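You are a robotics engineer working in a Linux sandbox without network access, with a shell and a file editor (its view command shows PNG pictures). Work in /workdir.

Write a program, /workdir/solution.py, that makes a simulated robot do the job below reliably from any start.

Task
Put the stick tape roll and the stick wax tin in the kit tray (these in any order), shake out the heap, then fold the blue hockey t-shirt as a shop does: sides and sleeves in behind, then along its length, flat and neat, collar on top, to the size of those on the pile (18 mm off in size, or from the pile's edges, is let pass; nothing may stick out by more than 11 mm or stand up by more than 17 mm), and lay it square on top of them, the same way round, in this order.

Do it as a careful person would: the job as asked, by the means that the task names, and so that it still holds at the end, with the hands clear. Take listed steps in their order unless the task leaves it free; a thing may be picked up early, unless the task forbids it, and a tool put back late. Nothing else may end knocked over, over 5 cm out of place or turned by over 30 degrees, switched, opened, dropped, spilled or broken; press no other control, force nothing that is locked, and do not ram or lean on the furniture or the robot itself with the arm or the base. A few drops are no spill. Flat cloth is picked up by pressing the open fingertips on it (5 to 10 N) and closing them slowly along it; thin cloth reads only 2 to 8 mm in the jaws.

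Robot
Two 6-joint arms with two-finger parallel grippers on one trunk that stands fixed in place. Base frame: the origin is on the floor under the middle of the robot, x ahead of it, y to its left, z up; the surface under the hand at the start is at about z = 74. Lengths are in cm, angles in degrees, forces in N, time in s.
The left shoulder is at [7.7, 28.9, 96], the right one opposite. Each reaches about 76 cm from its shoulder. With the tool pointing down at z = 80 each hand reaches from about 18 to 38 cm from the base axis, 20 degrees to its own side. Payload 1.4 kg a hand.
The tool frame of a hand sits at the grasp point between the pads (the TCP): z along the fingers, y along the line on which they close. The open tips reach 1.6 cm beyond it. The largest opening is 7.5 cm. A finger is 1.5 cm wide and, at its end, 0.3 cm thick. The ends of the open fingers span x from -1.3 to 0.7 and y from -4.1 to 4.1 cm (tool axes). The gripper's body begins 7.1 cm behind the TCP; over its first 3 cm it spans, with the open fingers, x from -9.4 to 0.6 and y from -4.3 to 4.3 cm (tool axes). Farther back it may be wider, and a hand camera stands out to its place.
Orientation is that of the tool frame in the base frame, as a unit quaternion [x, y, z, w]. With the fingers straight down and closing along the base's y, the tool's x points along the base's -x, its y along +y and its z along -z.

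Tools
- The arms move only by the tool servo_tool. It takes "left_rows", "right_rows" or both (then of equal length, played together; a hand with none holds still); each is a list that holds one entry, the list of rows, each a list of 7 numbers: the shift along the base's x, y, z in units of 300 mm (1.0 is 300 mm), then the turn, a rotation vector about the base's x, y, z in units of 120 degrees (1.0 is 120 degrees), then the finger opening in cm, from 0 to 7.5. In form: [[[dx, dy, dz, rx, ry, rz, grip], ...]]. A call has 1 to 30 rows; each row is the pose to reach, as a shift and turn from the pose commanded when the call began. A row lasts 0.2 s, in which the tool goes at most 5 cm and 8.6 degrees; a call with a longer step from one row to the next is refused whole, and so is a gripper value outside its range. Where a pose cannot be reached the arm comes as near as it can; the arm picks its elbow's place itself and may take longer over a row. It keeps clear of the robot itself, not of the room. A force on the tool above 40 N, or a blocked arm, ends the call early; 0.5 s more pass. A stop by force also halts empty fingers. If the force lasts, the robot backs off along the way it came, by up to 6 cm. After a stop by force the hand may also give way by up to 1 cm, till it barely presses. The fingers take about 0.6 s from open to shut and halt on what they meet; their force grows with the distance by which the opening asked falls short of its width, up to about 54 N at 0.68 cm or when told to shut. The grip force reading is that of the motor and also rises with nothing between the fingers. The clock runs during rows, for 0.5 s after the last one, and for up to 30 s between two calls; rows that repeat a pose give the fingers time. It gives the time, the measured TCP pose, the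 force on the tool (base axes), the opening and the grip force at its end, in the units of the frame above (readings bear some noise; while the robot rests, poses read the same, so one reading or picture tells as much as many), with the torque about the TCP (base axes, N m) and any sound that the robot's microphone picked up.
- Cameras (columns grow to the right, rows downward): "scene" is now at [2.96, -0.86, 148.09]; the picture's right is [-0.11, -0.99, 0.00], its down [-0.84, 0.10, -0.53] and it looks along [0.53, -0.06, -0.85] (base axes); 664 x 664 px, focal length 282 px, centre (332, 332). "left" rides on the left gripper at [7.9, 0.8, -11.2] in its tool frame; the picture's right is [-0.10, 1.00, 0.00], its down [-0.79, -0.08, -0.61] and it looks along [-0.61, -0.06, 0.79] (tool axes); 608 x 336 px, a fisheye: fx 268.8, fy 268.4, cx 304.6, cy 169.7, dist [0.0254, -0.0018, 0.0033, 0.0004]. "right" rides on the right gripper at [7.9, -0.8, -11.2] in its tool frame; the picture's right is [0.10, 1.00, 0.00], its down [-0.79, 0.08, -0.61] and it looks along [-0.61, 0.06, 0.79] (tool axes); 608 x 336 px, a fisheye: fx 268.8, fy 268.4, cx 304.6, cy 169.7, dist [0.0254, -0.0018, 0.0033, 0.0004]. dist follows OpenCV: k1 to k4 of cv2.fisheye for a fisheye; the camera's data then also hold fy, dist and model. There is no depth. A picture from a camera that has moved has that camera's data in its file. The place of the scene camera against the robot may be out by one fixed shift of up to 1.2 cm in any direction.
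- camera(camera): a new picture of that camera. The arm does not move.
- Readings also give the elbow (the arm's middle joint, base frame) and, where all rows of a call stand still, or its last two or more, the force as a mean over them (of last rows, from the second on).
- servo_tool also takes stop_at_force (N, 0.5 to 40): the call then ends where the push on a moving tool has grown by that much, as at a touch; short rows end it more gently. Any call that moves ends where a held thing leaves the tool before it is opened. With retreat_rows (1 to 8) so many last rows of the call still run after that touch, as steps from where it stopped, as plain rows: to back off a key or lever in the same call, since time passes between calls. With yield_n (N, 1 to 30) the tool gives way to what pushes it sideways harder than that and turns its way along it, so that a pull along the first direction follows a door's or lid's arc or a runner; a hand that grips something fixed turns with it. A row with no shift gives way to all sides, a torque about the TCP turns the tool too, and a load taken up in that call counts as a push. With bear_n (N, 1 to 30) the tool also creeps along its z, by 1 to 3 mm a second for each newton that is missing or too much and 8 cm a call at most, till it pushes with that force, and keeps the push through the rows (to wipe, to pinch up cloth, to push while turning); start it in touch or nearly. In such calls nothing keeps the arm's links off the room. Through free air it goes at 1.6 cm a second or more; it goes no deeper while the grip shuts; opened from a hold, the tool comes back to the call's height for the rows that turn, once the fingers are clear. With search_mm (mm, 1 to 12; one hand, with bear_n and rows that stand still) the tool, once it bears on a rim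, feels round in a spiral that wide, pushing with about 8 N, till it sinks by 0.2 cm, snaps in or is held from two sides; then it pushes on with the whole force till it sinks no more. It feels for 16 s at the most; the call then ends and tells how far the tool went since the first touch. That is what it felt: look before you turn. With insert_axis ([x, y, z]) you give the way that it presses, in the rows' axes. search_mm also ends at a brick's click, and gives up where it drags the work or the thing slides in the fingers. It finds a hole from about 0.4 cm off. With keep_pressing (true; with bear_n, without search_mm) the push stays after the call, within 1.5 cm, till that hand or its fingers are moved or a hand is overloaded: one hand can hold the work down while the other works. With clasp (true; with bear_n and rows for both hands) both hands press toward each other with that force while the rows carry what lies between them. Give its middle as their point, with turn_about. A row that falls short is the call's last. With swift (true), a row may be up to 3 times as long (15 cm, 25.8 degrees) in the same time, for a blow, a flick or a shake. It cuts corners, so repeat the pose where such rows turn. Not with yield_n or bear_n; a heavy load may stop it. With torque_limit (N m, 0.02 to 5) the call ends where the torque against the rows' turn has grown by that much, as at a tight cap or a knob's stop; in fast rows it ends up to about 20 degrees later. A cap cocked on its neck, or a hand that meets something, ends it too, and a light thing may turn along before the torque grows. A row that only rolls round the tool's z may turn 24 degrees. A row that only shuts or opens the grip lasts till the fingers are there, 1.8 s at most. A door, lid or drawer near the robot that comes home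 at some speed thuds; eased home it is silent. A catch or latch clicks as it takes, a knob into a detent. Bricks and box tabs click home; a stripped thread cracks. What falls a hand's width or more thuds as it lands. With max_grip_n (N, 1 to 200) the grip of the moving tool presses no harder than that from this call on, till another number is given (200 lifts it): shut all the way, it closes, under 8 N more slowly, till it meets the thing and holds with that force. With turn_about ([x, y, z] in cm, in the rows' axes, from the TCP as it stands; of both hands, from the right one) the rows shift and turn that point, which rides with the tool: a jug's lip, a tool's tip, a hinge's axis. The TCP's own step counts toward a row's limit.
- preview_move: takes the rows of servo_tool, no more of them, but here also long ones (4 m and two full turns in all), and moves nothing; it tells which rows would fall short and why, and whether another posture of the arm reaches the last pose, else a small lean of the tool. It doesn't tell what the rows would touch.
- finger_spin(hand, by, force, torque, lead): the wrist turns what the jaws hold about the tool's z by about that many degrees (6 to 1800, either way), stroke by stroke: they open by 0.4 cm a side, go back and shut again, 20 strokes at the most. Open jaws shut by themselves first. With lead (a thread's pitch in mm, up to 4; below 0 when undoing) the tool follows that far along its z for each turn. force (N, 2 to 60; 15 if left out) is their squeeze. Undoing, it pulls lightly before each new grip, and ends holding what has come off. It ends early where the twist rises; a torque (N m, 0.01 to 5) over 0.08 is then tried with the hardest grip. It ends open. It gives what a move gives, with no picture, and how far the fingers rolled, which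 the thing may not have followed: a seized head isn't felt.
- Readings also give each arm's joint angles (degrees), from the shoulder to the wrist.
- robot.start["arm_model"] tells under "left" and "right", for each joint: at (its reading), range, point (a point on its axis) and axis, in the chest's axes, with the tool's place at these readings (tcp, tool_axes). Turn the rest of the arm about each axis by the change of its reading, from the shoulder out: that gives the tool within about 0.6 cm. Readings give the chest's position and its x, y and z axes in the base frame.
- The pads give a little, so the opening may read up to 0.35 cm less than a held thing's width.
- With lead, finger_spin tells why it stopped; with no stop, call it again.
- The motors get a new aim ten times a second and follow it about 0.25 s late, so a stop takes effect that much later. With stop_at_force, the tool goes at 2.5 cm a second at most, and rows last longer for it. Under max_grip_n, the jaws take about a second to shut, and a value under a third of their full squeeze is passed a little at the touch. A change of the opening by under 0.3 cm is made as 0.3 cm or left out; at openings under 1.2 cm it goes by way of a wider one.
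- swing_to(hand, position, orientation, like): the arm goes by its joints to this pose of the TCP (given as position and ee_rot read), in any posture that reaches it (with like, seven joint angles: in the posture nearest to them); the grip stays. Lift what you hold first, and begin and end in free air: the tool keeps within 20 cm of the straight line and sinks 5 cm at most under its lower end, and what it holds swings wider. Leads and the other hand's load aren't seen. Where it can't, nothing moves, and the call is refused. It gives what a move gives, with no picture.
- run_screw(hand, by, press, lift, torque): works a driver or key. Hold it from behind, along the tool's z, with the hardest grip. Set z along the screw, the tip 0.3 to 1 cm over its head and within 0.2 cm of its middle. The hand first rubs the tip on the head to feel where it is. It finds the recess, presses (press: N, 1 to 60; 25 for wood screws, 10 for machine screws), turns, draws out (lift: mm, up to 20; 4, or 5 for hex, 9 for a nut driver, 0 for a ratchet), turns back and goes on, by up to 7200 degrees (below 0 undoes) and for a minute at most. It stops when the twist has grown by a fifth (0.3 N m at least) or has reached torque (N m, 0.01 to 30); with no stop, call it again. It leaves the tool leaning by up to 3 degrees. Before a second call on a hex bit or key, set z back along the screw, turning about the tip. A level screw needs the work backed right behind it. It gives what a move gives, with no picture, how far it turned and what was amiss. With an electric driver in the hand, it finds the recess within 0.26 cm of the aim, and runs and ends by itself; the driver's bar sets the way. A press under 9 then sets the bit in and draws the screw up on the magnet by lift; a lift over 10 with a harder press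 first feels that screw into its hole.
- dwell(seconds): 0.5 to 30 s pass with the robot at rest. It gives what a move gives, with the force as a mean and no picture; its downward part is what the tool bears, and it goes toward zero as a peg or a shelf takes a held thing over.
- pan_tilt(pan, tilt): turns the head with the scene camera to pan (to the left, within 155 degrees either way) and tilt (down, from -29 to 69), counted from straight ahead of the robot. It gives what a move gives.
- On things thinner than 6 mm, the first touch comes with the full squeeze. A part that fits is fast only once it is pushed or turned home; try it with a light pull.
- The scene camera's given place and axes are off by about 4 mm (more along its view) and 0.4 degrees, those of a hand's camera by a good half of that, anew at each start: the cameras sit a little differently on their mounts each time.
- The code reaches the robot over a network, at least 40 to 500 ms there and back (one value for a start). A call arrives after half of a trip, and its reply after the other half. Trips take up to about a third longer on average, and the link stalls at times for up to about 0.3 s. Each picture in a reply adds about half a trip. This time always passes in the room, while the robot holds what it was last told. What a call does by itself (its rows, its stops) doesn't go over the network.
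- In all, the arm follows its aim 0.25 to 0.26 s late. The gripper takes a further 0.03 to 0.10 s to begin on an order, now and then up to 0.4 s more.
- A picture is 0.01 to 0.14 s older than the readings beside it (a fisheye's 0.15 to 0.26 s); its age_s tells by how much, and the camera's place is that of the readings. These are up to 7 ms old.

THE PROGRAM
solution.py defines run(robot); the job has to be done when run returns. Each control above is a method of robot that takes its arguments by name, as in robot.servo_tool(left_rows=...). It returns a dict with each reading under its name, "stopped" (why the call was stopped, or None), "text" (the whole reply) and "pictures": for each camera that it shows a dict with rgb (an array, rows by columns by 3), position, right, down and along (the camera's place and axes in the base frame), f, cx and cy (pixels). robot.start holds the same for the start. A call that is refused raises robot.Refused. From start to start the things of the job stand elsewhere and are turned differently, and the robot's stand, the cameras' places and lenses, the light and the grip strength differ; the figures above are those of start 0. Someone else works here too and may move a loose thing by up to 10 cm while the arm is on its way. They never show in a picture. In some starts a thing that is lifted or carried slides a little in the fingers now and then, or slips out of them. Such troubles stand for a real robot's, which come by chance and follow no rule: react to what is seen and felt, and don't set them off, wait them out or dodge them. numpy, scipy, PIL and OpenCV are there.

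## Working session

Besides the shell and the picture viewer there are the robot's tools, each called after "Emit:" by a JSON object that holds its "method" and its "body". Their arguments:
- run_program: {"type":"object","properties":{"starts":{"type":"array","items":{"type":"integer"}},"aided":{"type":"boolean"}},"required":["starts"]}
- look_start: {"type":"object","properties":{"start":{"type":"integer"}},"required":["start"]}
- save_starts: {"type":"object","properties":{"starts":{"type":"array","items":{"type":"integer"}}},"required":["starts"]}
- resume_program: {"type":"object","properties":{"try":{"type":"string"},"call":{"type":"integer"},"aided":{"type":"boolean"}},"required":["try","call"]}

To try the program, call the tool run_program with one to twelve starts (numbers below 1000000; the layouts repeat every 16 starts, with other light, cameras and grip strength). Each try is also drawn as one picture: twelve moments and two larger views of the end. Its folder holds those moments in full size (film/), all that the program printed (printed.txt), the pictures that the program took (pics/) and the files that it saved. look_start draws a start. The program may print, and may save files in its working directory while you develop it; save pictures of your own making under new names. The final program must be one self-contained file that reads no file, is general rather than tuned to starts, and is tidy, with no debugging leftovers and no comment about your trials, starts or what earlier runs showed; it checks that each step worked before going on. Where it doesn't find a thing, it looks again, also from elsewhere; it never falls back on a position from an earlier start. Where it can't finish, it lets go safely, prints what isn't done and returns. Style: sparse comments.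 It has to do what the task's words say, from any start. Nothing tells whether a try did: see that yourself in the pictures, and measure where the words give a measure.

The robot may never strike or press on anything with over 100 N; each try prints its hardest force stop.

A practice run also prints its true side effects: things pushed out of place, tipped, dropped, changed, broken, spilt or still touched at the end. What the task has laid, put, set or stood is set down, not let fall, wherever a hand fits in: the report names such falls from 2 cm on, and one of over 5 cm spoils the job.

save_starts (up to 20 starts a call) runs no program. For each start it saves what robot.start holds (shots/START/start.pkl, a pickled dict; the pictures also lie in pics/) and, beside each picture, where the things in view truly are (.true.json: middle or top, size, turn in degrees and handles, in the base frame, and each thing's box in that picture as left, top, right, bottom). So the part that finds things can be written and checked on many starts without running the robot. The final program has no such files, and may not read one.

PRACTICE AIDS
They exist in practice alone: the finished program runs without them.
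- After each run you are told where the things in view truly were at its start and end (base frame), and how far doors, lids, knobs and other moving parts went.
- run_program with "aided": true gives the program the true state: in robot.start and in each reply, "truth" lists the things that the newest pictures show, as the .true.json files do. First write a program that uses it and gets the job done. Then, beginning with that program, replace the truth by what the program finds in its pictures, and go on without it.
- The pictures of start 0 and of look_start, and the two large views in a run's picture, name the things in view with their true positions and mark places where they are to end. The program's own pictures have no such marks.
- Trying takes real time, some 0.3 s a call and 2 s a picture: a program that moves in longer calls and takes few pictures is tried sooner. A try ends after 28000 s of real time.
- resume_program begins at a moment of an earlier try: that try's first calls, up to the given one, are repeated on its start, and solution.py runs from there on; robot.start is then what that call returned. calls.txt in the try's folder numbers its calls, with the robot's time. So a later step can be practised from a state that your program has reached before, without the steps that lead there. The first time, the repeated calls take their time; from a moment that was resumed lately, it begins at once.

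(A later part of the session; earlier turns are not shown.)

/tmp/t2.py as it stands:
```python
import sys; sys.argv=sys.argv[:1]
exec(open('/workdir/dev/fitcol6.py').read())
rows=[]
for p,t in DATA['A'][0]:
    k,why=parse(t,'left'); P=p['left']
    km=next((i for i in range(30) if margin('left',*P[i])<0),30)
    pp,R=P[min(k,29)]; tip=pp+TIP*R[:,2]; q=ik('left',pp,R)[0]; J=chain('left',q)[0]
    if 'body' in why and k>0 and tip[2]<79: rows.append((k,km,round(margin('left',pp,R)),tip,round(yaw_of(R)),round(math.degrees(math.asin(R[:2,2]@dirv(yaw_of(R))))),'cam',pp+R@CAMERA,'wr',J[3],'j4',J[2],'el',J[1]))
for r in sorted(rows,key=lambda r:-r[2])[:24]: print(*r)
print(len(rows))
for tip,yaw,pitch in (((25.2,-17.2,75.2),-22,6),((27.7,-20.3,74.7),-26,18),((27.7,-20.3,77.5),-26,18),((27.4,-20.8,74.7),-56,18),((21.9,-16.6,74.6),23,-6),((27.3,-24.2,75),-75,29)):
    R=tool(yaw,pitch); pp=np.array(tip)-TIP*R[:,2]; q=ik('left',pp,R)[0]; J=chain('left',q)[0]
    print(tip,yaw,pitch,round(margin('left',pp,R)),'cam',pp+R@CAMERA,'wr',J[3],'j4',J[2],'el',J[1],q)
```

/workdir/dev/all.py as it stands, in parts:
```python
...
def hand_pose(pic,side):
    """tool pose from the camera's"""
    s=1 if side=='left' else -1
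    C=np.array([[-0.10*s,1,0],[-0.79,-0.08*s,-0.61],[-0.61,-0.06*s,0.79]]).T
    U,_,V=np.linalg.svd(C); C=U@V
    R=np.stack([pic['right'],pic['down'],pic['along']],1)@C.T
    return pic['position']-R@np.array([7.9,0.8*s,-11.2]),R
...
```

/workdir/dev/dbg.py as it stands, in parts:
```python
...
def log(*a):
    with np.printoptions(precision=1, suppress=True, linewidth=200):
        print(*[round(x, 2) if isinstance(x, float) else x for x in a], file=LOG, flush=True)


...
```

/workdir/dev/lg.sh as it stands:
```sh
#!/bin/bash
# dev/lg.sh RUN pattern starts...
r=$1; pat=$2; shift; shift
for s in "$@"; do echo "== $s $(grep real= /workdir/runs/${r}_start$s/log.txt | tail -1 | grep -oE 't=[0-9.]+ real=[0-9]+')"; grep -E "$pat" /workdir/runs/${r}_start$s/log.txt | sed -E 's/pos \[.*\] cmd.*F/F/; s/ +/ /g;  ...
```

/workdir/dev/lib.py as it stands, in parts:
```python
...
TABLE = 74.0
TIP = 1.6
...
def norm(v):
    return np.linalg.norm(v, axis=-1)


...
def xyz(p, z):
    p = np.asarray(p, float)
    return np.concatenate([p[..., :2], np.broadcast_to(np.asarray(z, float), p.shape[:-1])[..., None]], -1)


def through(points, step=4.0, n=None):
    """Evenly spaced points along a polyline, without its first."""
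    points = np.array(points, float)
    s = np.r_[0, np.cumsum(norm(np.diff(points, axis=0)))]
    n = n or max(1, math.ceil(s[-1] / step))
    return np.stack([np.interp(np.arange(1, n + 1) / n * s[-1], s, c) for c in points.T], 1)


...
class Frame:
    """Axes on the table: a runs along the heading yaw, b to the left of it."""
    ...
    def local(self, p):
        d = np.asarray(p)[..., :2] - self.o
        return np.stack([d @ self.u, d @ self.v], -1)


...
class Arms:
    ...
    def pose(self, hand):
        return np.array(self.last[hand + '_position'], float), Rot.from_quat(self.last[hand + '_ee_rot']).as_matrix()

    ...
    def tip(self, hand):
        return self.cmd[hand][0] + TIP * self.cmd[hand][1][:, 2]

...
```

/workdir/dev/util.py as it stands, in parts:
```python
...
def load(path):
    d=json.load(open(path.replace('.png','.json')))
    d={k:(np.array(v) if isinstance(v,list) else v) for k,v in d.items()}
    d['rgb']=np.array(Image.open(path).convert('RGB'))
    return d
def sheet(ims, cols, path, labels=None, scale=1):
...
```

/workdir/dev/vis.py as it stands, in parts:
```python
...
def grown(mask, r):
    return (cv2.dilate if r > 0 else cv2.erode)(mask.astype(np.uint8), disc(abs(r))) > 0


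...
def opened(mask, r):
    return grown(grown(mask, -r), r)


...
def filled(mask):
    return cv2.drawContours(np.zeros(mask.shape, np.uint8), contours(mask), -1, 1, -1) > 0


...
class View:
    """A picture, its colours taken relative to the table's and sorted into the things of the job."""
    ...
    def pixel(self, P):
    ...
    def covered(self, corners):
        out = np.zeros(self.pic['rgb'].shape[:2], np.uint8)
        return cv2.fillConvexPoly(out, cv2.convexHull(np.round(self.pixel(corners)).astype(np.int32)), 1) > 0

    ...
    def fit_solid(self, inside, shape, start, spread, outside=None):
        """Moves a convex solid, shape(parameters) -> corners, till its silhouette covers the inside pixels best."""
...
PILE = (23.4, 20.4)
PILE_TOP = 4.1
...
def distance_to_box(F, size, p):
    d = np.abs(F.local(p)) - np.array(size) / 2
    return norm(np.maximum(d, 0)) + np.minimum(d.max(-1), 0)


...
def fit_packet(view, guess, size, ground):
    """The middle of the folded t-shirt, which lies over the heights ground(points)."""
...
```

View /workdir/v/a.png

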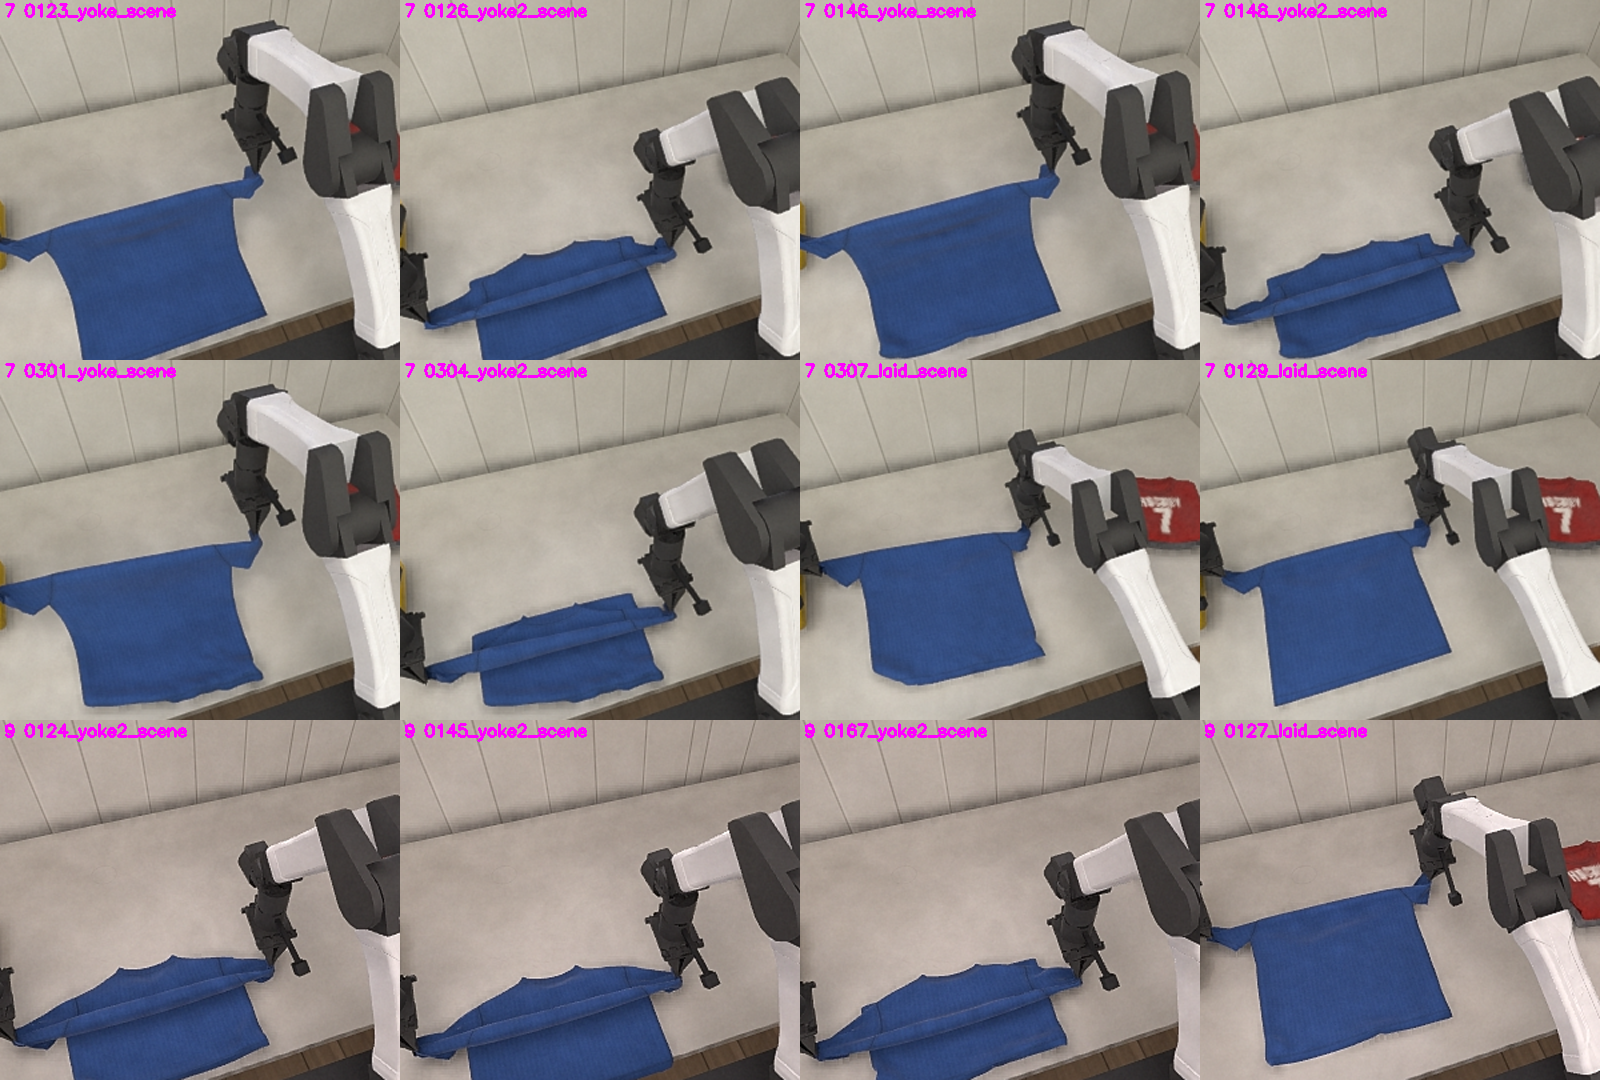

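```bash
cd /workdir; cat dev/t2.py; cat dev/all.py; cat /tmp/t5.py; sed -n 1,138p dev/mock.py; W=200 dev/lg.sh 023 '^edge|^tray at|PACKET|^tow  ' 0 1 2 3 4 5 6 8 12 15 | head -80
```

```text
import os; os.environ['MODS']='lib vis things moves fold heap dbg'
exec(open('/workdir/dev/all.py').read())
import time
for i in range(16):
    V=View(parked(i),arms=PARK)
    class A: edge,end=find_table(V); pile=find_pile(V)
    A.tray=find_tray(V,on_table(A)); m=V.cloth(0.4); F,r=fit_shirt(m,seen=on_table(A,1))
    if r>1: F=Frame((max(A.edge-1.5,24.5),-2),0); A.tray=None
    t=time.time(); a=plan_first_side(A,F,A.tray); b=plan_first_side(A,F,None)
    print(i,A.edge,F.o,'| %.0f'%a[0],a[1].o,round(a[1].yaw),a[2][1],'tip %.1f'%stretch_to(a[2][1],cuff_holds(F,1)[0]),'| %.0f'%b[0],b[1].o,round(b[1].yaw),b[2][1],'tip %.1f'%stretch_to(b[2][1],cuff_holds(F,1)[0]),'2nd',plan_second_side(A,b[1],(None,A.pile))[1].o,round(time.time()-t,1))
import os,sys
sys.path.insert(0,'/workdir/dev')
from util import *
__name__='lib'
for _f in os.environ.get('MODS','lib vis dbg').split():
    exec(compile(open(f'/workdir/dev/{_f}.py').read(),_f+'.py','exec'))
def hand_pose(pic,side):
    """tool pose from the camera's"""
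    s=1 if side=='left' else -1
    C=np.array([[-0.10*s,1,0],[-0.79,-0.08*s,-0.61],[-0.61,-0.06*s,0.79]]).T
    U,_,V=np.linalg.svd(C); C=U@V
    R=np.stack([pic['right'],pic['down'],pic['along']],1)@C.T
    return pic['position']-R@np.array([7.9,0.8*s,-11.2]),R
def truth0(i):
    return {t['name']:t for t in json.load(open(f'/workdir/shots/{i%16}/pics/000_scene.true.json'))['things']}
def plan_view(pic, z=TABLE, box=(10, 100, -105, 55), res=0.2):
    xs = np.arange(box[1], box[0], -res); ys = np.arange(box[3], box[2], -res)
    P = np.stack(np.broadcast_arrays(xs[:, None], ys[None, :], np.float64(z)), -1)
    V=View.__new__(View); V.pic=pic
    uv = V.pixel(P).astype(np.float32)
    return cv2.remap(pic['rgb'], uv[..., 0], uv[..., 1], cv2.INTER_CUBIC)
np.set_printoptions(precision=1,suppress=True,linewidth=180)
PARK={h:(xyz(base_of(h)+28*dirv(80*s),96),tool(80*s)) for h,s in SIDE.items()}
def parked(i): return load(sorted(glob.glob(f'/workdir/runs/00[45]_start{i%16}/pics/*scene.png'))[-1])
import sys,re,time
exec(open('/workdir/dev/all.py').read())
ims=[];labs=[]
run=sys.argv[1]
for f in sorted(glob.glob(f'/workdir/runs/{run}_start*/tags/*across_scene.png')):
    d=f.split('/tags')[0]; t=int(f.split('/')[-1][:4]); txt=open(d+'/log.txt').read()
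    E=float(re.search(r'edge ([\d.]+)',txt)[1])
    m=[m for m in re.finditer(r'PTS across t=(\d+) (.*) top.*\nACROSS ([\d.]+)',txt) if abs(int(m[1])-t)<=1][0]
    span=float(m[3])-2; x=max(E+1.5,27)
    tr=np.array([[float(v) for v in g.split(',')] for g in re.findall(r'\(([^)]*)\)',m[2])])
    L,R=np.array([x,-2+span/2]),np.array([x,-2-span/2])
    arms={h:tip_pose(h,xyz(p,77.5),tool(0)) for h,p in (('left',L),('right',R))}
    p=load(f); v=View(p,arms=arms); mask=v.cloth()
    t0=time.time(); cost,held,cs=fit_halves(mask,v.plan('seen',TABLE+0.6),L,R)
    print(f.split('start')[1][:12],round(span+2,1),'cost',round(cost,2),held.ravel() if held is not None else None,[(np.round(p,0).tolist(),round(c,1)) for p,c in cs],round(time.time()-t0,1))
    box=(18,72,-42,38); res=0.2
    im=plan_view(p,74.6,box,res).copy()
    px=lambda q:(int((box[3]-q[1])/res),int((box[1]-q[0])/res))
    for n,q in zip('hR hL sL sR nk'.split(),tr): cv2.circle(im,px(q),3,(255,0,0),-1); cv2.putText(im,n,px(q),0,0.45,(255,0,0),1)
    for n,(q,c) in zip('HTTH',cs): cv2.circle(im,px(q),7,(0,255,0) if c>2.5 else (255,255,0),1); cv2.putText(im,n,(px(q)[0]-18,px(q)[1]),0,0.5,(0,160,0),2)
    ims.append(im); labs.append(f.split('start')[1].split('/')[0]+f' {t} {cost:.2f}')
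sheet(ims,4,'/workdir/v/a.png',labs)
"""Rough stand-in: one-layer PBD cloth without self contact, drawn into synthetic pictures."""
exec(open('/workdir/dev/all.py').read().replace("__name__='lib'","_main=__name__; __name__='lib'"))
import pickle, runpy, shutil
from matplotlib_free import inside_poly
class Refused(Exception): pass
H=2.0
def mesh():
    rim=through([*SHIRT,SHIRT[0]],0.1); idx={}; P=[]; tris=[]; quads=[]
    def pt(i,j):
        if (i,j) not in idx:
            p=np.array([i*H,j*H*1.014])
            if not inside_poly(p,SHIRT): p=rim[norm(rim-p).argmin()]
            idx[i,j]=len(P); P.append(p)
        return idx[i,j]
    for i in range(26):
        for j in range(-15,15):
            if inside_poly(np.array([(i+.5)*H,(j+.5)*H*1.014]),SHIRT):
                q=[pt(i,j),pt(i+1,j),pt(i+1,j+1),pt(i,j+1)]; quads.append(q); tris+=[q[:3],[q[0],q[2],q[3]]]
    E={}
    for q in quads:
        for k in range(4): E[tuple(sorted((q[k],q[(k+1)%4])))]=(1,0.6)
        E[tuple(sorted((q[0],q[2])))]=(0.6,0.1); E[tuple(sorted((q[1],q[3])))]=(0.6,0.1)
    for (i,j),k in idx.items():
        for o in ((i+2,j),(i,j+2)):
            if o in idx and ((i+o[0])//2,(j+o[1])//2) in idx: E[k,idx[o]]=(0.5,0.002)
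    P=np.array(P); cols=[]
    for (a,b),k in E.items():
        for used,l in cols:
            if a not in used and b not in used: break
        else: used,l=set(),[]; cols.append((used,l))
        used|={a,b}; l.append((a,b,norm(P[a]-P[b]),*k))
    return P,np.array(tris),[(c[:,0].astype(int),c[:,1].astype(int),c[:,2],c[:,3]/2,c[:,4]/2) for c in (np.array(l) for _,l in cols)]
UV,TRI,COLS=mesh()
tc=UV[TRI].mean(1); PRINT=((abs(tc[:,0]-37.5)<1.6)&(abs(tc[:,1])<6))|((abs(tc[:,0]-32)<4)&(abs(tc[:,1])<1.5))
MARK=[norm(UV-p).argmin() for p in ((0,-18.25),(0,18.25),(38.6,27.4),(38.6,-27.4),(48.4,0))]
class Mock:
    Refused=Refused
    def __init__(s,i):
        s.rng=np.random.default_rng(i); s.start=pickle.load(open(f'/workdir/shots/{i%16}/start.pkl','rb')); s.t=0; s.n=0
        s.st={h:[np.array(s.start[h+'_position']),Rot.from_quat(s.start[h+'_ee_rot']).as_matrix(),7.5] for h in SIDE}
        s.cam=parked(i); V=View(s.cam,arms=PARK); s.E=find_table(V)[0]-1; s.pile=find_pile(V); s.tray=find_tray(V,(GRID[...,0]>s.E)&(GRID[...,1]<44)); s.wall=None
        m=V.cloth(0.4); F,r=fit_shirt(m); s.hold={}; s.force={h:0 for h in SIDE}
        s.shift=np.r_[s.rng.normal(0,0.6,2),0]
        s.X=F(*UV.T,0.2); s.V=0*s.X; s.order=np.zeros(len(UV)); s.awake=0
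        if r>1:
            c=GRID[m].mean(0); X=np.c_[UV-[25,0],0*UV[:,0]]@Rot.random(random_state=i).as_matrix().T
            s.X=X*0.0+xyz(c,TABLE+30)+X; k=s.rng.integers(len(UV)); s.hold['x']=([k],np.zeros((1,3)))
            for z in [*[135]*8,*np.linspace(135,76,25)]: s.awake=2; s.step({'x':xyz(c+s.rng.normal(0,1.2,2),z)})
            del s.hold['x']; s.awake=4
            for _ in range(4): s.step({})
    def step(s,tips):
        if s.hold: s.awake=3
        if s.awake<=0: return
        s.awake-=1; N=50; dt=0.2/N; X,V=s.X,s.V
        goals=[(np.array(ix),X[ix].copy(),tips[h]+off) for h,(ix,off) in s.hold.items()]
        w=np.ones(len(X))
        for ix,_,_ in goals: w[ix]=0
        W=[(w[a]/np.maximum(w[a]+w[b],1)*2,w[b]/np.maximum(w[a]+w[b],1)*2) for a,b,*_ in COLS]
        for k in range(N):
            V[:,2]-=500*dt; X0=X; X=X+V*dt
            for ix,a,b in goals: X[ix]=a+(b-a)*(k+1)/N
            for (a,b,L,ks,kc),(wa,wb) in zip(COLS,W):
                d=X[b]-X[a]; n=np.sqrt((d*d).sum(1))+1e-9; e=1-L/n; e*=np.where(e>0,ks,kc)
                X[a]+=d*(e*wa)[:,None]; X[b]-=d*(e*wb)[:,None]
            l=np.abs(s.pile.local(X)); g=TABLE+0.2+PILE_TOP*np.clip(np.minimum(PILE[0]/2+1-l[:,0],PILE[1]/2+1-l[:,1])/1.0,0,1)
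            pen=np.where((X[:,0]>s.E)&(X0[:,2]>TABLE-0.5),g-X[:,2],0).clip(0)*w
            X[:,2]+=pen; d=X[:,:2]-X0[:,:2]; X[:,:2]-=d*np.minimum(1,0.45*np.minimum(pen,0.05)/(norm(d)+1e-9))[:,None]
            side=(X[:,0]>s.E)&(X0[:,2]<=TABLE-0.5)&(X[:,2]<TABLE)&(X[:,2]>TABLE-4); X[side,0]=s.E
            X[:,2]=X[:,2].clip(0); V=(X-X0)/dt*0.97; V[:,2]=np.where(pen>0.05,0,V[:,2])
        s.X,s.V=X,V; up=X[:,2]>g+1.2; s.order[up]=s.t+X[up,2]*0.01
    def rep(s,stopped=None):
        X=s.X.round(1); r={'stopped':stopped,'clock':s.t,'pictures':{},'text':'','truth':[dict(name='blue',own_corners=X[MARK[:4]].tolist(),neck=X[MARK[4]].tolist(),top_z=X[:,2].max())]}
        for h,(p,R,g) in s.st.items():
            r[h+'_position']=p.round(2).tolist(); r[h+'_ee_rot']=Rot.from_matrix(R).as_quat().tolist(); r[h+'_width']=g if g>0 else 0.35*(h in s.hold or (h=='left' and s.wall is not None)); r[h+'_ft_force']=[0,0,s.force[h]]; r[h+'_grasp_force']=50 if g==0 else 0
        return r
    def servo_tool(s,**k):
        hs=[h for h in SIDE if h+'_rows' in k]; n=len(k[hs[0]+'_rows'][0]); assert 1<=n<=30; m=3 if k.get('swift') else 1
        base={h:list(s.st[h]) for h in hs}
        for h in hs:
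            s.force[h]=k.get('bear_n',0)
            if k.get('bear_n',0)>1:
                p,R,_=base[h]; tip=p+TIP*R[:,2]; z=TABLE+0.3+PILE_TOP*(distance_to_box(s.pile,PILE,tip)<=0); s.st[h][0]=base[h][0]=p+(-UP*(tip[2]-z) if 'insert_axis' in k else R[:,2]*(tip[2]-z)/-R[2,2])
        for j in range(n):
            for h in hs:
                r=k[h+'_rows'][0][j]; p0,R0,_=base[h]; pp,RR,g=s.st[h]
                p=p0+np.array(r[:3])*30; R=Rot.from_rotvec(np.radians(np.array(r[3:6])*120)).as_matrix()@R0
                assert norm(p-pp)<=5*m and np.degrees(norm(turn_between(RR,R)))<=8.6*m
                q=ik(h,p,R)[0]; dq=np.abs(q-ik(h,pp,RR)[0]).max()
                if margin(h,p,R)<-1 or dq>35*m: print(f'  t={s.t:.0f} {h} row {j}/{n} margin {margin(h,p,R):.1f} p',p,'q',q.round(),'dq',round(dq))
                cam=p+R@CAMERA
                if cam[0]>s.E and cam[2]<TABLE+2.5+3.3*(distance_to_box(s.tray,TRAY,cam)<2)+4*(distance_to_box(s.pile,PILE,cam)<2): print(f'  t={s.t:.0f} {h} camera low',cam)
                s.st[h]=[p,R,r[6]]; tip=pp+TIP*RR[:,2]
                if h=='left' and r[6]>0: s.wall=None
                if h=='left' and s.wall is not None: W=Frame(p+TIP*R[:,2],yaw_of(R)); s.tray=Frame(W(*s.wall[0]),W.yaw+s.wall[1])
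                if h=='left' and r[6]==0 and g>0 and abs(distance_to_box(s.tray,TRAY,tip))<1.8 and tip[2]<TABLE+3: W=Frame(tip,yaw_of(RR)); s.wall=(W.local(s.tray.o),s.tray.yaw-W.yaw)
                elif r[6]==0 and g>0:
                    d=(s.X-tip)@RR; ix=np.where((abs(d[:,0])<1.3)&(abs(d[:,1])<2.0)&(abs(s.X[:,2]-tip[2])<3))[0]
                    if len(ix): s.hold[h]=(ix,(s.X[ix]-tip)*[0.9,0.9,0])
                elif r[6]>0 and 'bear_n' in k and norm((p-pp)[:2])>0.2 and h not in s.hold:
                    ix=np.arange(len(s.X)) if len(hs)==1 else np.where(norm((s.X-tip)[:,:2])<6)[0]; s.hold[h]=(ix,s.X[ix]-tip)
                if r[6]>0 and h in s.hold and 'bear_n' in k: s.hold[h]=(s.hold[h][0],s.hold[h][1]@rot(UP,wrap(yaw_of(R)-yaw_of(RR))).T)
                elif r[6]>0 and 'bear_n' not in k: s.hold.pop(h,None)
            gap=gap_between(*[s.st[h] for h in SIDE])
            if gap<1: print(f'  t={s.t:.0f} arms gap {gap:.1f}',*[s.st[h][0] for h in SIDE])
            s.t+=0.2; s.step({h:p+TIP*R[:,2] for h,(p,R,g) in s.st.items()})
            if 'stop_at_force' in k and len(s.hold)==2:
                a,b=(s.hold[h][0] for h in SIDE)
                if norm(s.X[a].mean(0)-s.X[b].mean(0))>1.04*norm(UV[a][:,None]-UV[b]).min()+1: return s.rep('force')
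        for _ in range(3): s.t+=0.2; s.step({h:p+TIP*R[:,2] for h,(p,R,g) in s.st.items()})
        return s.rep()
    def dwell(s,seconds): s.t+=seconds; return s.rep()
    def pan_tilt(s,**k): return s.rep()
    def camera(s,camera):
        if camera=='scene': pic=dict(s.cam); true=dict(pic,position=pic['position']+s.shift)
        else:
            p,R,g=s.st[camera]; pic=dict(s.start['pictures'][camera]); p0,R0=hand_pose(pic,camera)
            pic.update({k:R@R0.T@pic[k] for k in ('right','down','along')},position=p+R@R0.T@(pic['position']-p0)); true=pic
        V=View.__new__(View); V.pic=true; img=np.full(pic['rgb'].shape,(70,55,45),np.uint8)
        def poly(P,c,step=None):
            P=through([*P,P[0]],step) if step else P
            cv2.fillPoly(img,[np.round(V.pixel(P)*8).astype(np.int32)],c,cv2.LINE_8,3)
        poly(np.array([(s.E,70,74),(110,70,74),(110,-120,74),(s.E,-120,74.)]),(200,200,196),2)
        for F,size,hs,c in ((s.tray,TRAY,(0,3.5),(220,190,30)),(s.pile,PILE,(0,2),(110,110,115)),(s.pile,PILE,(2.5,3.8),(160,35,35))): img[V.covered(box_corners(F,size,hs))]=c
        for a,size in ((4,(3,12)),(-2,(9,3))): img[V.covered(box_corners(Frame(s.pile(a,0),s.pile.yaw),size,(4.1,4.1)))]=230
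        T=s.X[TRI]; nrm=np.cross(T[:,1]-T[:,0],T[:,2]-T[:,0]); front=(nrm*(true['position']-T[:,0])).sum(1)<0; o=s.order[TRI].mean(1)
        rank=o.argsort().argsort()/len(o); px=np.round(V.pixel(T)*8).astype(np.int32)
        for i in np.argsort(o+1e3*np.maximum(T[:,:,2].mean(1)-80,0)):
            if T[i,0,2]>TABLE-0.5 or T[i,0,0]<s.E: cv2.fillConvexPoly(img,px[i],(225,225,225) if front[i] and PRINT[i] else tuple(int(c*(0.85+0.25*front[i]+0.1*rank[i])) for c in (60,100,170)),cv2.LINE_8,3)
        img[V.behind_arms({h:s.st[h][:2] for h in SIDE}) if camera=='scene' else grown(V.behind_fingers(*s.st[camera])&(V.covered(np.array([p+R@v for v in ((-15,-9,2),(-15,9,2),(2,-9,2),(2,9,2),(-9,-9,-9),(-9,9,-9))]))),-3)]=60
        pic['rgb']=img; s.n+=1; f=f'pics/{s.n:03d}_{camera}'
        Image.fromarray(img).save(f+'.png'); json.dump({k:(v.tolist() if isinstance(v,np.ndarray) else v) for k,v in pic.items() if k!='rgb'},open(f+'.json','w'))
        r=s.rep(); r['pictures']={camera:pic}; return r
if _main=='__main__':
    for i in map(int,sys.argv[1:]):
        d=f'/workdir/runs/mock_start{i}'; shutil.rmtree(d,True); os.makedirs(d+'/pics'); os.chdir(d)
        g=runpy.run_path('/workdir/solution.py'); G=g['run'].__globals__; m=Mock(i)
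        def things(A): A.tray=find_tray(A.scene(),G['on_table'](A)); return []
        G['OPT']['hint']=getattr(m,'G',None); G['stow_both']=things; t=time.time(); g['run'](m); print('start',i,'time',round(m.t),'real',round(time.time()-t))
== 0 
== 1 t=427.1 real=3475
edge 24.0 50.5 {'real': 4200, 'sides': True, 'press': [(-6, -4), (1, 0), (-7, 5)], 'low': 2.1, 'relay': False, 'ways': [(2.0, 15, 10, 2.2), (3.5, 15, 10, 3.5), (2.0, 14, 7, 1.6)]}
tray at (array([61.8, 11.3]), np.float64(29.0)) [{'name': 'tray', 'top': [61.0, 10.6, 74.4], 'size': [12.4, 17.4], 'yaw': -61.0}]
tray at (array([62.9, 34.4]), np.float64(6.0)) [{'name': 'tray', 'top': [62.5, 33.7, 74.4], 'size': [12.4, 17.4], 'yaw': -86.0}]
PACKET [48.8 -4.2] 184.54 [22.6 21.1] print 62.0 pile [ 45.9 -72.3] 26.57 
tow t=345.2 real=2946 right tip [ 56.3 -53.4 80. ] cmd [ 56.3 -53.4 80. ] F [0.2, -0.1, -0.7] w 0.73 gf 11.5 
tow t=347.9 real=3017 right tip [ 50.4 -68.6 82.2] cmd [ 50.6 -68.8 81.9] F [2.3, -2.5, 0.0] w 0.73 gf 11.5 
tow t=350.6 real=3091 right tip [ 45.2 -75.7 81.7] cmd [ 44.9 -75.8 81. ] F [-2.2, 2.5, -0.3] w 0.73 gf 11.3 
tow t=352.8 real=3136 right tip [ 41.6 -81.1 80.2] cmd [ 41.5 -82. 80.5] F [2.6, -2.4, -0.1] w 0.73 gf 11.4 
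tray at (array([62.8, 34.5]), np.float64(6.0)) [{'name': 'tray', 'top': [62.5, 33.7, 74.4], 'size': [12.4, 17.4], 'yaw': -86.0}]
tray at (array([62.8, 11.5]), np.float64(29.0)) [{'name': 'tray', 'top': [62.1, 10.8, 74.4], 'size': [12.4, 17.4], 'yaw': -61.0}]
== 2 t=356.3 real=3041
edge 19.25 60.0 {'real': 4200, 'sides': True, 'press': [(-6, -4), (1, 0), (-7, 5)], 'low': 2.5, 'relay': False, 'ways': [(2.0, 15, 10, 2.2), (3.5, 15, 10, 3.5), (2.0, 14, 7, 1.6)]}
tray at (array([46.1, 19.5]), np.float64(-17.5)) [{'name': 'tray', 'top': [46.3, 19.0, 74.4], 'size': [12.4, 17.4], 'yaw': -109.0}, {'name': 'kit tray', 'centre': [46.3, 19.0, 75.7], 'size': [13.0, 18
tray at (array([61.9, 35.8]), np.float64(2.0)) [{'name': 'tray', 'top': [62.0, 35.0, 74.4], 'size': [12.4, 17.4], 'yaw': -89.0}, {'name': 'kit tray', 'centre': [62.0, 35.0, 75.7], 'size': [13.0, 18.0,
PACKET [45.5 -0.4] 172.35 [23.8 22.5] print 63.88 pile [ 43.6 -65.3] 17.5 
tow t=289.9 real=2450 right tip [ 58. -46.2 78.6] cmd [ 58. -46.2 78.6] F [4.4, -2.0, -0.7] w 0.72 gf 12.0 
tow t=292.7 real=2520 right tip [ 49.6 -65.4 82.7] cmd [ 49.7 -65.3 82.4] F [2.3, -2.4, -1.0] w 0.72 gf 12.4 
tow t=294.6 real=2576 right tip [ 43.4 -71.7 81.8] cmd [ 43.6 -71.8 81.5] F [3.3, -3.5, 0.1] w 0.72 gf 12.3 
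tow t=296.7 real=2634 right tip [ 35.9 -77. 81.4] cmd [ 36.1 -77.3 81. ] F [1.7, -2.9, 0.1] w 0.7 gf 12.2 
tray at (array([61.9, 35.7]), np.float64(1.5)) [{'name': 'tray', 'top': [62.0, 35.0, 74.4], 'size': [12.4, 17.4], 'yaw': -89.0}, {'name': 'kit tray', 'centre': [62.0, 35.0, 75.7], 'size': [13.0, 18.0,
tray at (array([46.8, 21.5]), np.float64(-16.5)) [{'name': 'tray', 'top': [46.8, 20.9, 74.4], 'size': [12.4, 17.4], 'yaw': -108.0}, {'name': 'kit tray', 'centre': [46.8, 20.9, 75.7], 'size': [13.0, 18
== 3 t=383.6 real=3538
edge 23.75 54.0 {'real': 4200, 'sides': True, 'press': [(-6, -4), (1, 0), (-7, 5)], 'low': 2.1, 'relay': False, 'ways': [(2.0, 15, 10, 2.2), (3.5, 15, 10, 3.5), (2.0, 14, 7, 1.6)]}
tray at (array([60.1, 15.5]), np.float64(32.0)) [{'name': 'tray', 'top': [59.5, 16.4, 74.4], 'size': [12.4, 17.4], 'yaw': -57.0}]
tray at (array([62.9, 38.5]), np.float64(-90.5)) [{'name': 'tray', 'top': [62.2, 39.5, 74.4], 'size': [12.4, 17.4], 'yaw': 0.0}, {'name': 'kit tray', 'centre': [62.2, 39.5, 75.7], 'size': [13.0, 18.0,
PACKET [49.8 1.3] 187.04 [24. 20.2] print 61.81 pile [ 49. -68.2] 2.96 
tow t=318.7 real=3039 right tip [ 67.8 -52.4 81.2] cmd [ 67.8 -52.4 81.2] F [-4.7, 1.5, -0.5] w 0.68 gf 12.7 
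tow t=321.0 real=3098 right tip [ 55.4 -66.6 81.7] cmd [ 55. -66.4 82.1] F [3.6, -2.0, -0.7] w 0.67 gf 11.6 
tow t=322.8 real=3140 right tip [ 46.9 -70.7 80.7] cmd [ 46.5 -70.6 81.2] F [4.3, -4.2, -1.1] w 0.67 gf 11.6 
tow t=324.6 real=3183 right tip [ 38.5 -72. 80.4] cmd [ 37.6 -71.6 80.7] F [2.4, -2.7, -0.9] w 0.67 gf 11.4 
tray at (array([62.9, 38.6]), np.float64(-90.5)) [{'name': 'tray', 'top': [62.2, 39.5, 74.4], 'size': [12.4, 17.4], 'yaw': 0.0}, {'name': 'kit tray', 'centre': [62.2, 39.5, 75.7], 'size': [13.0, 18.0,
tray at (array([60.7, 16.6]), np.float64(34.0)) [{'name': 'tray', 'top': [60.1, 17.7, 74.4], 'size': [12.4, 17.4], 'yaw': -55.0}]
== 4 t=392.1 real=3584
edge 23.5 60.0 {'real': 4200, 'sides': True, 'press': [(-6, -4), (1, 0), (-7, 5)], 'low': 2.5, 'relay': False, 'ways': [(2.0, 15, 10, 2.2), (3.5, 15, 10, 3.5), (2.0, 14, 7, 1.6)]}
tray at (array([53.7, 18. ]), np.float64(-13.5)) [{'name': 'tray', 'top': [53.6, 17.0, 74.4], 'size': [12.4, 17.4], 'yaw': -104.0}]
tray at (array([61.8, 37.1]), np.float64(3.0)) [{'name': 'tray', 'top': [61.6, 36.0, 74.4], 'size': [12.4, 17.4], 'yaw': -86.0}, {'name': 'kit tray', 'centre': [61.6, 36.0, 75.7], 'size': [13.0, 18.0,
PACKET [49.9 1.5] 189.45 [23.6 19. ] print 59.5 pile [ 42.3 -61.7] 15.95 
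tow t=319.3 real=2961 right tip [ 58.6 -45.3 79.2] cmd [ 58.6 -45.3 79.2] F [4.1, -1.2, -0.7] w 0.66 gf 5.6 
tow t=322.2 real=3047 right tip [ 50. -62.2 83. ] cmd [ 49.5 -62.1 82.5] F [-3.3, 3.1, -0.8] w 0.66 gf 6.2 
tow t=324.7 real=3110 right tip [ 40.5 -67.6 81.6] cmd [ 40.5 -68. 81.6] F [1.2, -1.2, -0.5] w 0.66 gf 5.6 
tow t=327.0 real=3165 right tip [ 33.8 -72.6 81.6] cmd [ 33.5 -72.9 81.1] F [-2.3, 4.1, -0.4] w 0.66 gf 5.3 
tray at (array([61.9, 37. ]), np.float64(3.0)) [{'name': 'tray', 'top': [61.6, 36.0, 74.4], 'size': [12.4, 17.4], 'yaw': -86.0}, {'name': 'kit tray', 'centre': [61.6, 36.0, 75.7], 'size': [13.0, 18.0,
tray at (array([54. , 19.4]), np.float64(-12.0)) [{'name': 'tray', 'top': [53.7, 18.4, 74.4], 'size': [12.4, 17.4], 'yaw': -102.0}]
== 5 t=461.8 real=4641
edge 29.25 45.75 {'real': 4200, 'sides': True, 'press': [(-6, -4), (1, 0), (-7, 5)], 'low': 2.1, 'relay': False, 'ways': [(2.0, 15, 10, 2.2), (3.5, 15, 10, 3.5), (2.0, 14, 7, 1.6)]}
tray at (array([70.3, 4.1]), np.float64(-29.0)) [{'name': 'tray', 'top': [68.7, 3.3, 74.4], 'size': [12.4, 17.4], 'yaw': -120.0}]
tray at (array([66.4, 34.8]), np.float64(0.0)) [{'name': 'tray', 'top': [64.8, 33.9, 74.4], 'size': [12.4, 17.4], 'yaw': -91.0}]
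tray at (array([66.9, 35.2]), np.float64(1.0)) [{'name': 'tray', 'top': [65.3, 34.3, 74.4], 'size': [12.4, 17.4], 'yaw': -90.0}]
tray at (array([70.5, 6.2]), np.float64(-24.0)) [{'name': 'tray', 'top': [69.0, 5.4, 74.4], 'size': [12.4, 17.4], 'yaw': -115.0}]
== 6 
== 8 t=433.4 real=4541
edge 27.75 56.25 {'real': 4200, 'sides': True, 'press': [(-6, -4), (1, 0), (-7, 5)], 'low': 2.5, 'relay': False, 'ways': [(2.0, 15, 10, 2.2), (3.5, 15, 10, 3.5), (2.0, 14, 7, 1.6)]}
tray at (array([62.4, 13.6]), np.float64(-40.0)) [{'name': 'tray', 'top': [62.3, 12.6, 74.4], 'size': [12.4, 17.4], 'yaw': -129.0}]
tray at (array([62.2, 34.7]), np.float64(-1.5)) [{'name': 'tray', 'top': [62.0, 33.4, 74.4], 'size': [12.4, 17.4], 'yaw': -92.0}]
tray at (array([62.3, 34.7]), np.float64(-1.5)) [{'name': 'tray', 'top': [62.0, 33.4, 74.4], 'size': [12.4, 17.4], 'yaw': -92.0}]
tray at (array([62.9, 14.4]), np.float64(-40.0)) [{'name': 'tray', 'top': [62.8, 13.4, 74.4], 'size': [12.4, 17.4], 'yaw': -130.0}]
== 12 t=383.4 real=3422
edge 23.0 60.0 {'real': 4200, 'sides': True, 'press': [(-6, -4), (1, 0), (-7, 5)], 'low': 2.5, 'relay': False, 'ways': [(2.0, 15, 10, 2.2), (3.5, 15, 10, 3.5), (2.0, 14, 7, 1.6)]}
tray at (array([48.7, 12.5]), np.float64(4.0)) [{'name': 'tray', 'top': [48.9, 12.5, 74.4], 'size': [12.4, 17.4], 'yaw': -86.0}]
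tray at (array([61.8, 35.5]), np.float64(3.5)) [{'name': 'tray', 'top': [62.0, 35.3, 74.4], 'size': [12.4, 17.4], 'yaw': -87.0}]
PACKET [48.5 -1.1] 188.02 [24.5 20.5] print 60.19 pile [ 47.2 -62.4] 21.93 
tow t=305.2 real=2812 right tip [ 61.3 -42.8 79.2] cmd [ 61.3 -42.8 79.2] F [2.9, -1.1, -0.6] w 0.53 gf 51.8 
tow t=308.2 real=2878 right tip [ 54.1 -61.9 82.9] cmd [ 54.1 -61.9 82.4] F [-4.1, 1.9, -0.3] w 0.53 gf 51.9 
tow t=310.0 real=2920 right tip [ 48.4 -68.4 81.9] cmd [ 48.3 -68.3 81.5] F [-2.8, 2.1, -0.7] w 0.49 gf 51.9 
tow t=312.0 real=2985 right tip [ 40. -73.8 81.3] cmd [ 40.2 -73.9 81. ] F [-3.1, 3.8, 0.3] w 0.49 gf 51.3 
tray at (array([61.8, 35.5]), np.float64(3.5)) [{'name': 'tray', 'top': [62.0, 35.3, 74.4], 'size': [12.4, 17.4], 'yaw': -87.0}, {'name': 'kit tray', 'centre': [62.0, 35.3, 75.7], 'size': [13.0, 18.0,
tray at (array([48.7, 11.9]), np.float64(3.5)) [{'name': 'tray', 'top': [48.9, 11.9, 74.4], 'size': [12.4, 17.4], 'yaw': -87.0}]
== 15 t=405.4 real=3584
edge 19.0 45.0 {'real': 4200, 'sides': True, 'press': [(-6, -4), (1, 0), (-7, 5)], 'low': 2.1, 'relay': False, 'ways': [(2.0, 15, 10, 2.2), (3.5, 15, 10, 3.5), (2.0, 14, 7, 1.6)]}
tray at (array([44.3, 10.8]), np.float64(4.0)) [{'name': 'tray', 'top': [44.8, 10.5, 74.4], 'size': [12.4, 17.4], 'yaw': -86.0}]
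tray at (array([61.3, 36.5]), np.float64(8.0)) [{'name': 'tray', 'top': [61.9, 36.1, 74.4], 'size': [12.4, 17.4], 'yaw': -84.0}, {'name': 'kit tray', 'centre': [61.9, 36.1, 75.7], 'size': [13.0, 18.0,
PACKET [42.3 0.1] 181.59 [23.2 22.5] print 55.94 pile [ 36.6 -80.7] 10.89 
tow t=327.4 real=3028 right tip [ 52.4 -62.2 79.6] cmd [ 52.4 -62.2 79.6] F [3.8, -2.9, -0.4] w 0.71 gf 10.8 
tow t=330.7 real=3092 right tip [ 43. -82.2 82.2] cmd [ 42.7 -82.2 82.4] F [2.2, -4.7, -0.7] w 0.74 gf 11.2 
tow t=333.1 real=3142 right tip [ 36.6 -87.3 81.5] cmd [ 35.8 -87.4 81.6] F [2.8, -2.2, 3.1] w 0.76 gf 12.9 
tow t=335.2 real=3189 right tip [ 31. -92.8 81.8] cmd [ 30.1 -92.5 81. ] F [-0.9, 4.4, 1.6] w 0.76 gf 12.3 
tray at (array([61.2, 36.6]), np.float64(9.0)) [{'name': 'tray', 'top': [61.9, 36.1, 74.4], 'size': [12.4, 17.4], 'yaw': -84.0}, {'name': 'kit tray', 'centre': [61.9, 36.1, 75.7], 'size': [13.0, 18.0,
tray at (array([45.1, 11.7]), np.float64(7.5)) [{'name': 'tray', 'top': [45.6, 11.4, 74.4], 'size': [12.4, 17.4], 'yaw': -84.0}]grep: /workdir/runs/023_start0/log.txt: No such file or directory
grep: /workdir/runs/023_start0/log.txt: No such file or directory
grep: /workdir/runs/023_start6/log.txt: No such file or directory
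grep: /workdir/runs/023_start6/log.txt: No such file or directory
```

```bash
cd /workdir; cat > /tmp/t6.py <<'EOF'
import sys,re,time
exec(open('/workdir/dev/all.py').read())
def fit_new(view, guess, size, ground):
    rim = through(np.array([(1, 1), (1, -1), (-1, -1), (-1, 1), (1, 1)]) * np.array(size) / 2, 3.0)
    def solid(q):
        points = Frame(q, q[2])(*rim.T)
        return np.concatenate([xyz(points, TABLE + ground(points) + h) for h in (0.7, 2.4)])
    blue = opened(view.masks['blue'], 1) & grown(view.covered(solid((*guess.o, guess.yaw))), 20)
    inside = cv2.fillConvexPoly(np.zeros(blue.shape, np.uint8), cv2.convexHull(cv2.findNonZero(blue.astype(np.uint8))), 1) > 0
    inside = inside & ~view.masks['red'] | filled(view.masks['blue'])
    outside = ~inside & (view.masks['seen'] | view.masks['red'])
    q, cover = max((view.fit_solid(inside, solid, (*guess.o, guess.yaw + d), (1.5, 1.5, 5), outside) for d in (-12, 0, 12)), key=lambda f: f[1])
    return Frame(q, q[2]), cover, solid(q)
ims=[];labs=[]
run=sys.argv[1]
for s in sys.argv[2:]:
    d=f'/workdir/runs/{run}_start{s}'; txt=open(d+'/log.txt').read()
    m=re.search(r'PACKET \[.*?\] \S+ \[(.*?)\] print \S+ pile \[(.*?)\] (\S+)',txt); size=np.array(m[1].split(),float); pile=Frame(np.array(m[2].split(),float),float(m[3]))
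    goal=Frame(pile.o,pile.yaw+1.6)
    print(s,*[l for l in txt.split('\n') if re.match('TOW 0|TRIM|END',l)],sep='\n  ')
    hp=load(glob.glob(d+'/tags/*hold_right.png')[0]); pose=hand_pose(hp,'right')
    pics=sorted(glob.glob(d+'/pics/*.png'))
    k=[i for i,f in enumerate(pics) if 'right' in f and np.allclose(load(f)['position'],hp['position'])][0]
    last=load(pics[k-1]); v=View(last,arms={'right':pose}); tip=pose[0]+TIP*pose[1][:,2]
    def ground(points):
        drape = PILE_TOP * np.clip(1.15 - distance_to_box(pile, PILE, points) / 8, 0, 1)
        return np.maximum(drape, tip[2] - TABLE - 1.2 - 0.4 * norm(points - tip[:2]))
    F0,c0=fit_packet(v,goal,size,ground); F1,c1,S=fit_new(v,goal,size,ground)
    e=View(load(glob.glob(d+'/tags/*_end_scene.png')[0])); flat=lambda p: np.full(len(p),PILE_TOP)
    F2,c2=fit_packet(e,goal,size,flat); F3,c3,S3=fit_new(e,goal,size,flat)
    for n,F,c in (('old',F0,c0),('new',F1,c1),('end old',F2,c2),('end new',F3,c3)): print('    ',n,goal.local(F.o),round(F.yaw-goal.yaw,1),round(c,2))
    for V,Sx in ((v,S),(e,S3)):
        c=V.pixel(xyz(pile.o,78)).astype(int); im=cv2.resize(V.pic['rgb'][c[1]-60:c[1]+60,c[0]-60:c[0]+60],None,fx=3,fy=3,interpolation=cv2.INTER_CUBIC).copy()
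        h=cv2.convexHull(((V.pixel(Sx)-c+60+0.5)*3).astype(np.int32)); cv2.polylines(im,[h],True,(0,255,0),1); ims.append(im); labs.append(s)
sheet(ims,4,'/workdir/v/a.png',labs)
EOF
python3 /tmp/t6.py 023 1 2 3 4 12 15
```

```text
1
  TOW 0 guess [ 0.4 -0.6] -3.5 seen [ 0.4 -0.6] -3.5 cover 0.56
  END [3.4 0.8] -4.88 0.57
     old [2.  0.2] -8.9 0.55
     new [3.  0.1] -11.1 0.86
     end old [3.6 0.6] -6.4 0.57
     end new [3.6 0.8] -5.4 0.89
2
  TOW 0 guess [ 0.5 -0.6] -3.5 seen [-0.5  0.5] -2.75 cover 0.73
  TRIM [ 0.9 -0.4] seen [-0.6  0.1] -1.94 cover 0.74
  TRIM [ 0.8 -0. ] seen [-0.5  0.1] 0.44 cover 0.73
  END [0.3 0.2] -0.31 0.78
     old [-0.6  0. ] 0.0 0.72
     new [-0.4  0.2] -0.3 0.77
     end old [0.1 0.1] -1.4 0.78
     end new [0.2 0.4] 0.0 0.85
3
  TOW 0 guess [ 0.4 -0.6] -3.5 seen [0.1 0.9] -0.19 cover 0.7
  TRIM [-0.2 -0.7] seen [0.1 0.9] -1.63 cover 0.7
  TRIM [-0.1 -0.9] seen [-0.4  0.6] -0.38 cover 0.69
  END [-0.2  0.9] -4.88 0.76
     old [-0.4  0.6] 0.0 0.69
     new [0.1 0.7] -0.5 0.8
     end old [-0.1  0.8] -4.9 0.76
     end new [-0.5  0.8] -3.8 0.84
4
  TOW 0 guess [ 0.4 -0.6] -3.5 seen [-1.   0.3] -2.13 cover 0.75
  TRIM [ 1.1 -0. ] seen [-1.   0.3] -2.25 cover 0.76
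  TRIM [ 1.1 -0.1] seen [-1.1  0.1] -0.56 cover 0.74
  TRIM [0.9 0.3] seen [-1.1 -0.2] 0.56 cover 0.7
  END [0.8 0. ] 1.94 0.78
     old [-0.9 -0.2] 3.0 0.68
     new [-0.8 -0.1] 2.0 0.72
     end old [ 0.8 -0. ] 2.4 0.78
     end new [ 0.7 -0. ] 1.7 0.84
12
  TOW 0 guess [ 0.4 -0.7] -3.5 seen [0.5 0.1] -2.13 cover 0.75
  TRIM [-0.  -0.6] seen [0.2 0. ] -4.0 cover 0.79
  TRIM [ 0.5 -0.6] seen [ 0.8 -0.4] 1.44 cover 0.8
  TRIM [-0.9  0. ] seen [-0.  -0.5] -0.44 cover 0.79
  END [-0.  -0.5] -0.94 0.82
     old [ 0.2 -0.5] -0.8 0.79
     new [ 0.3 -0.3] -2.7 0.82
     end old [ 0.4 -0.4] -3.3 0.82
     end new [ 0.1 -0.2] -3.2 0.88
15
  TOW 0 guess [ 0.5 -0.6] -3.5 seen [ 1.8 -1.5] -4.75 cover 0.72
  TRIM [-0.7 -0.3] seen [ 1.6 -1.5] -6.5 cover 0.71
  TRIM [-0.3 -0.5] seen [ 1.3 -2.3] -6.5 cover 0.72
  END [ 3.8 -1.8] -8.88 0.66
     old [ 1.2 -2.2] -7.0 0.69
     new [ 2.  -2.5] -10.4 0.75
     end old [ 3.4 -2.1] -6.4 0.66
     end new [ 3.5 -2. ] -7.9 0.76
```

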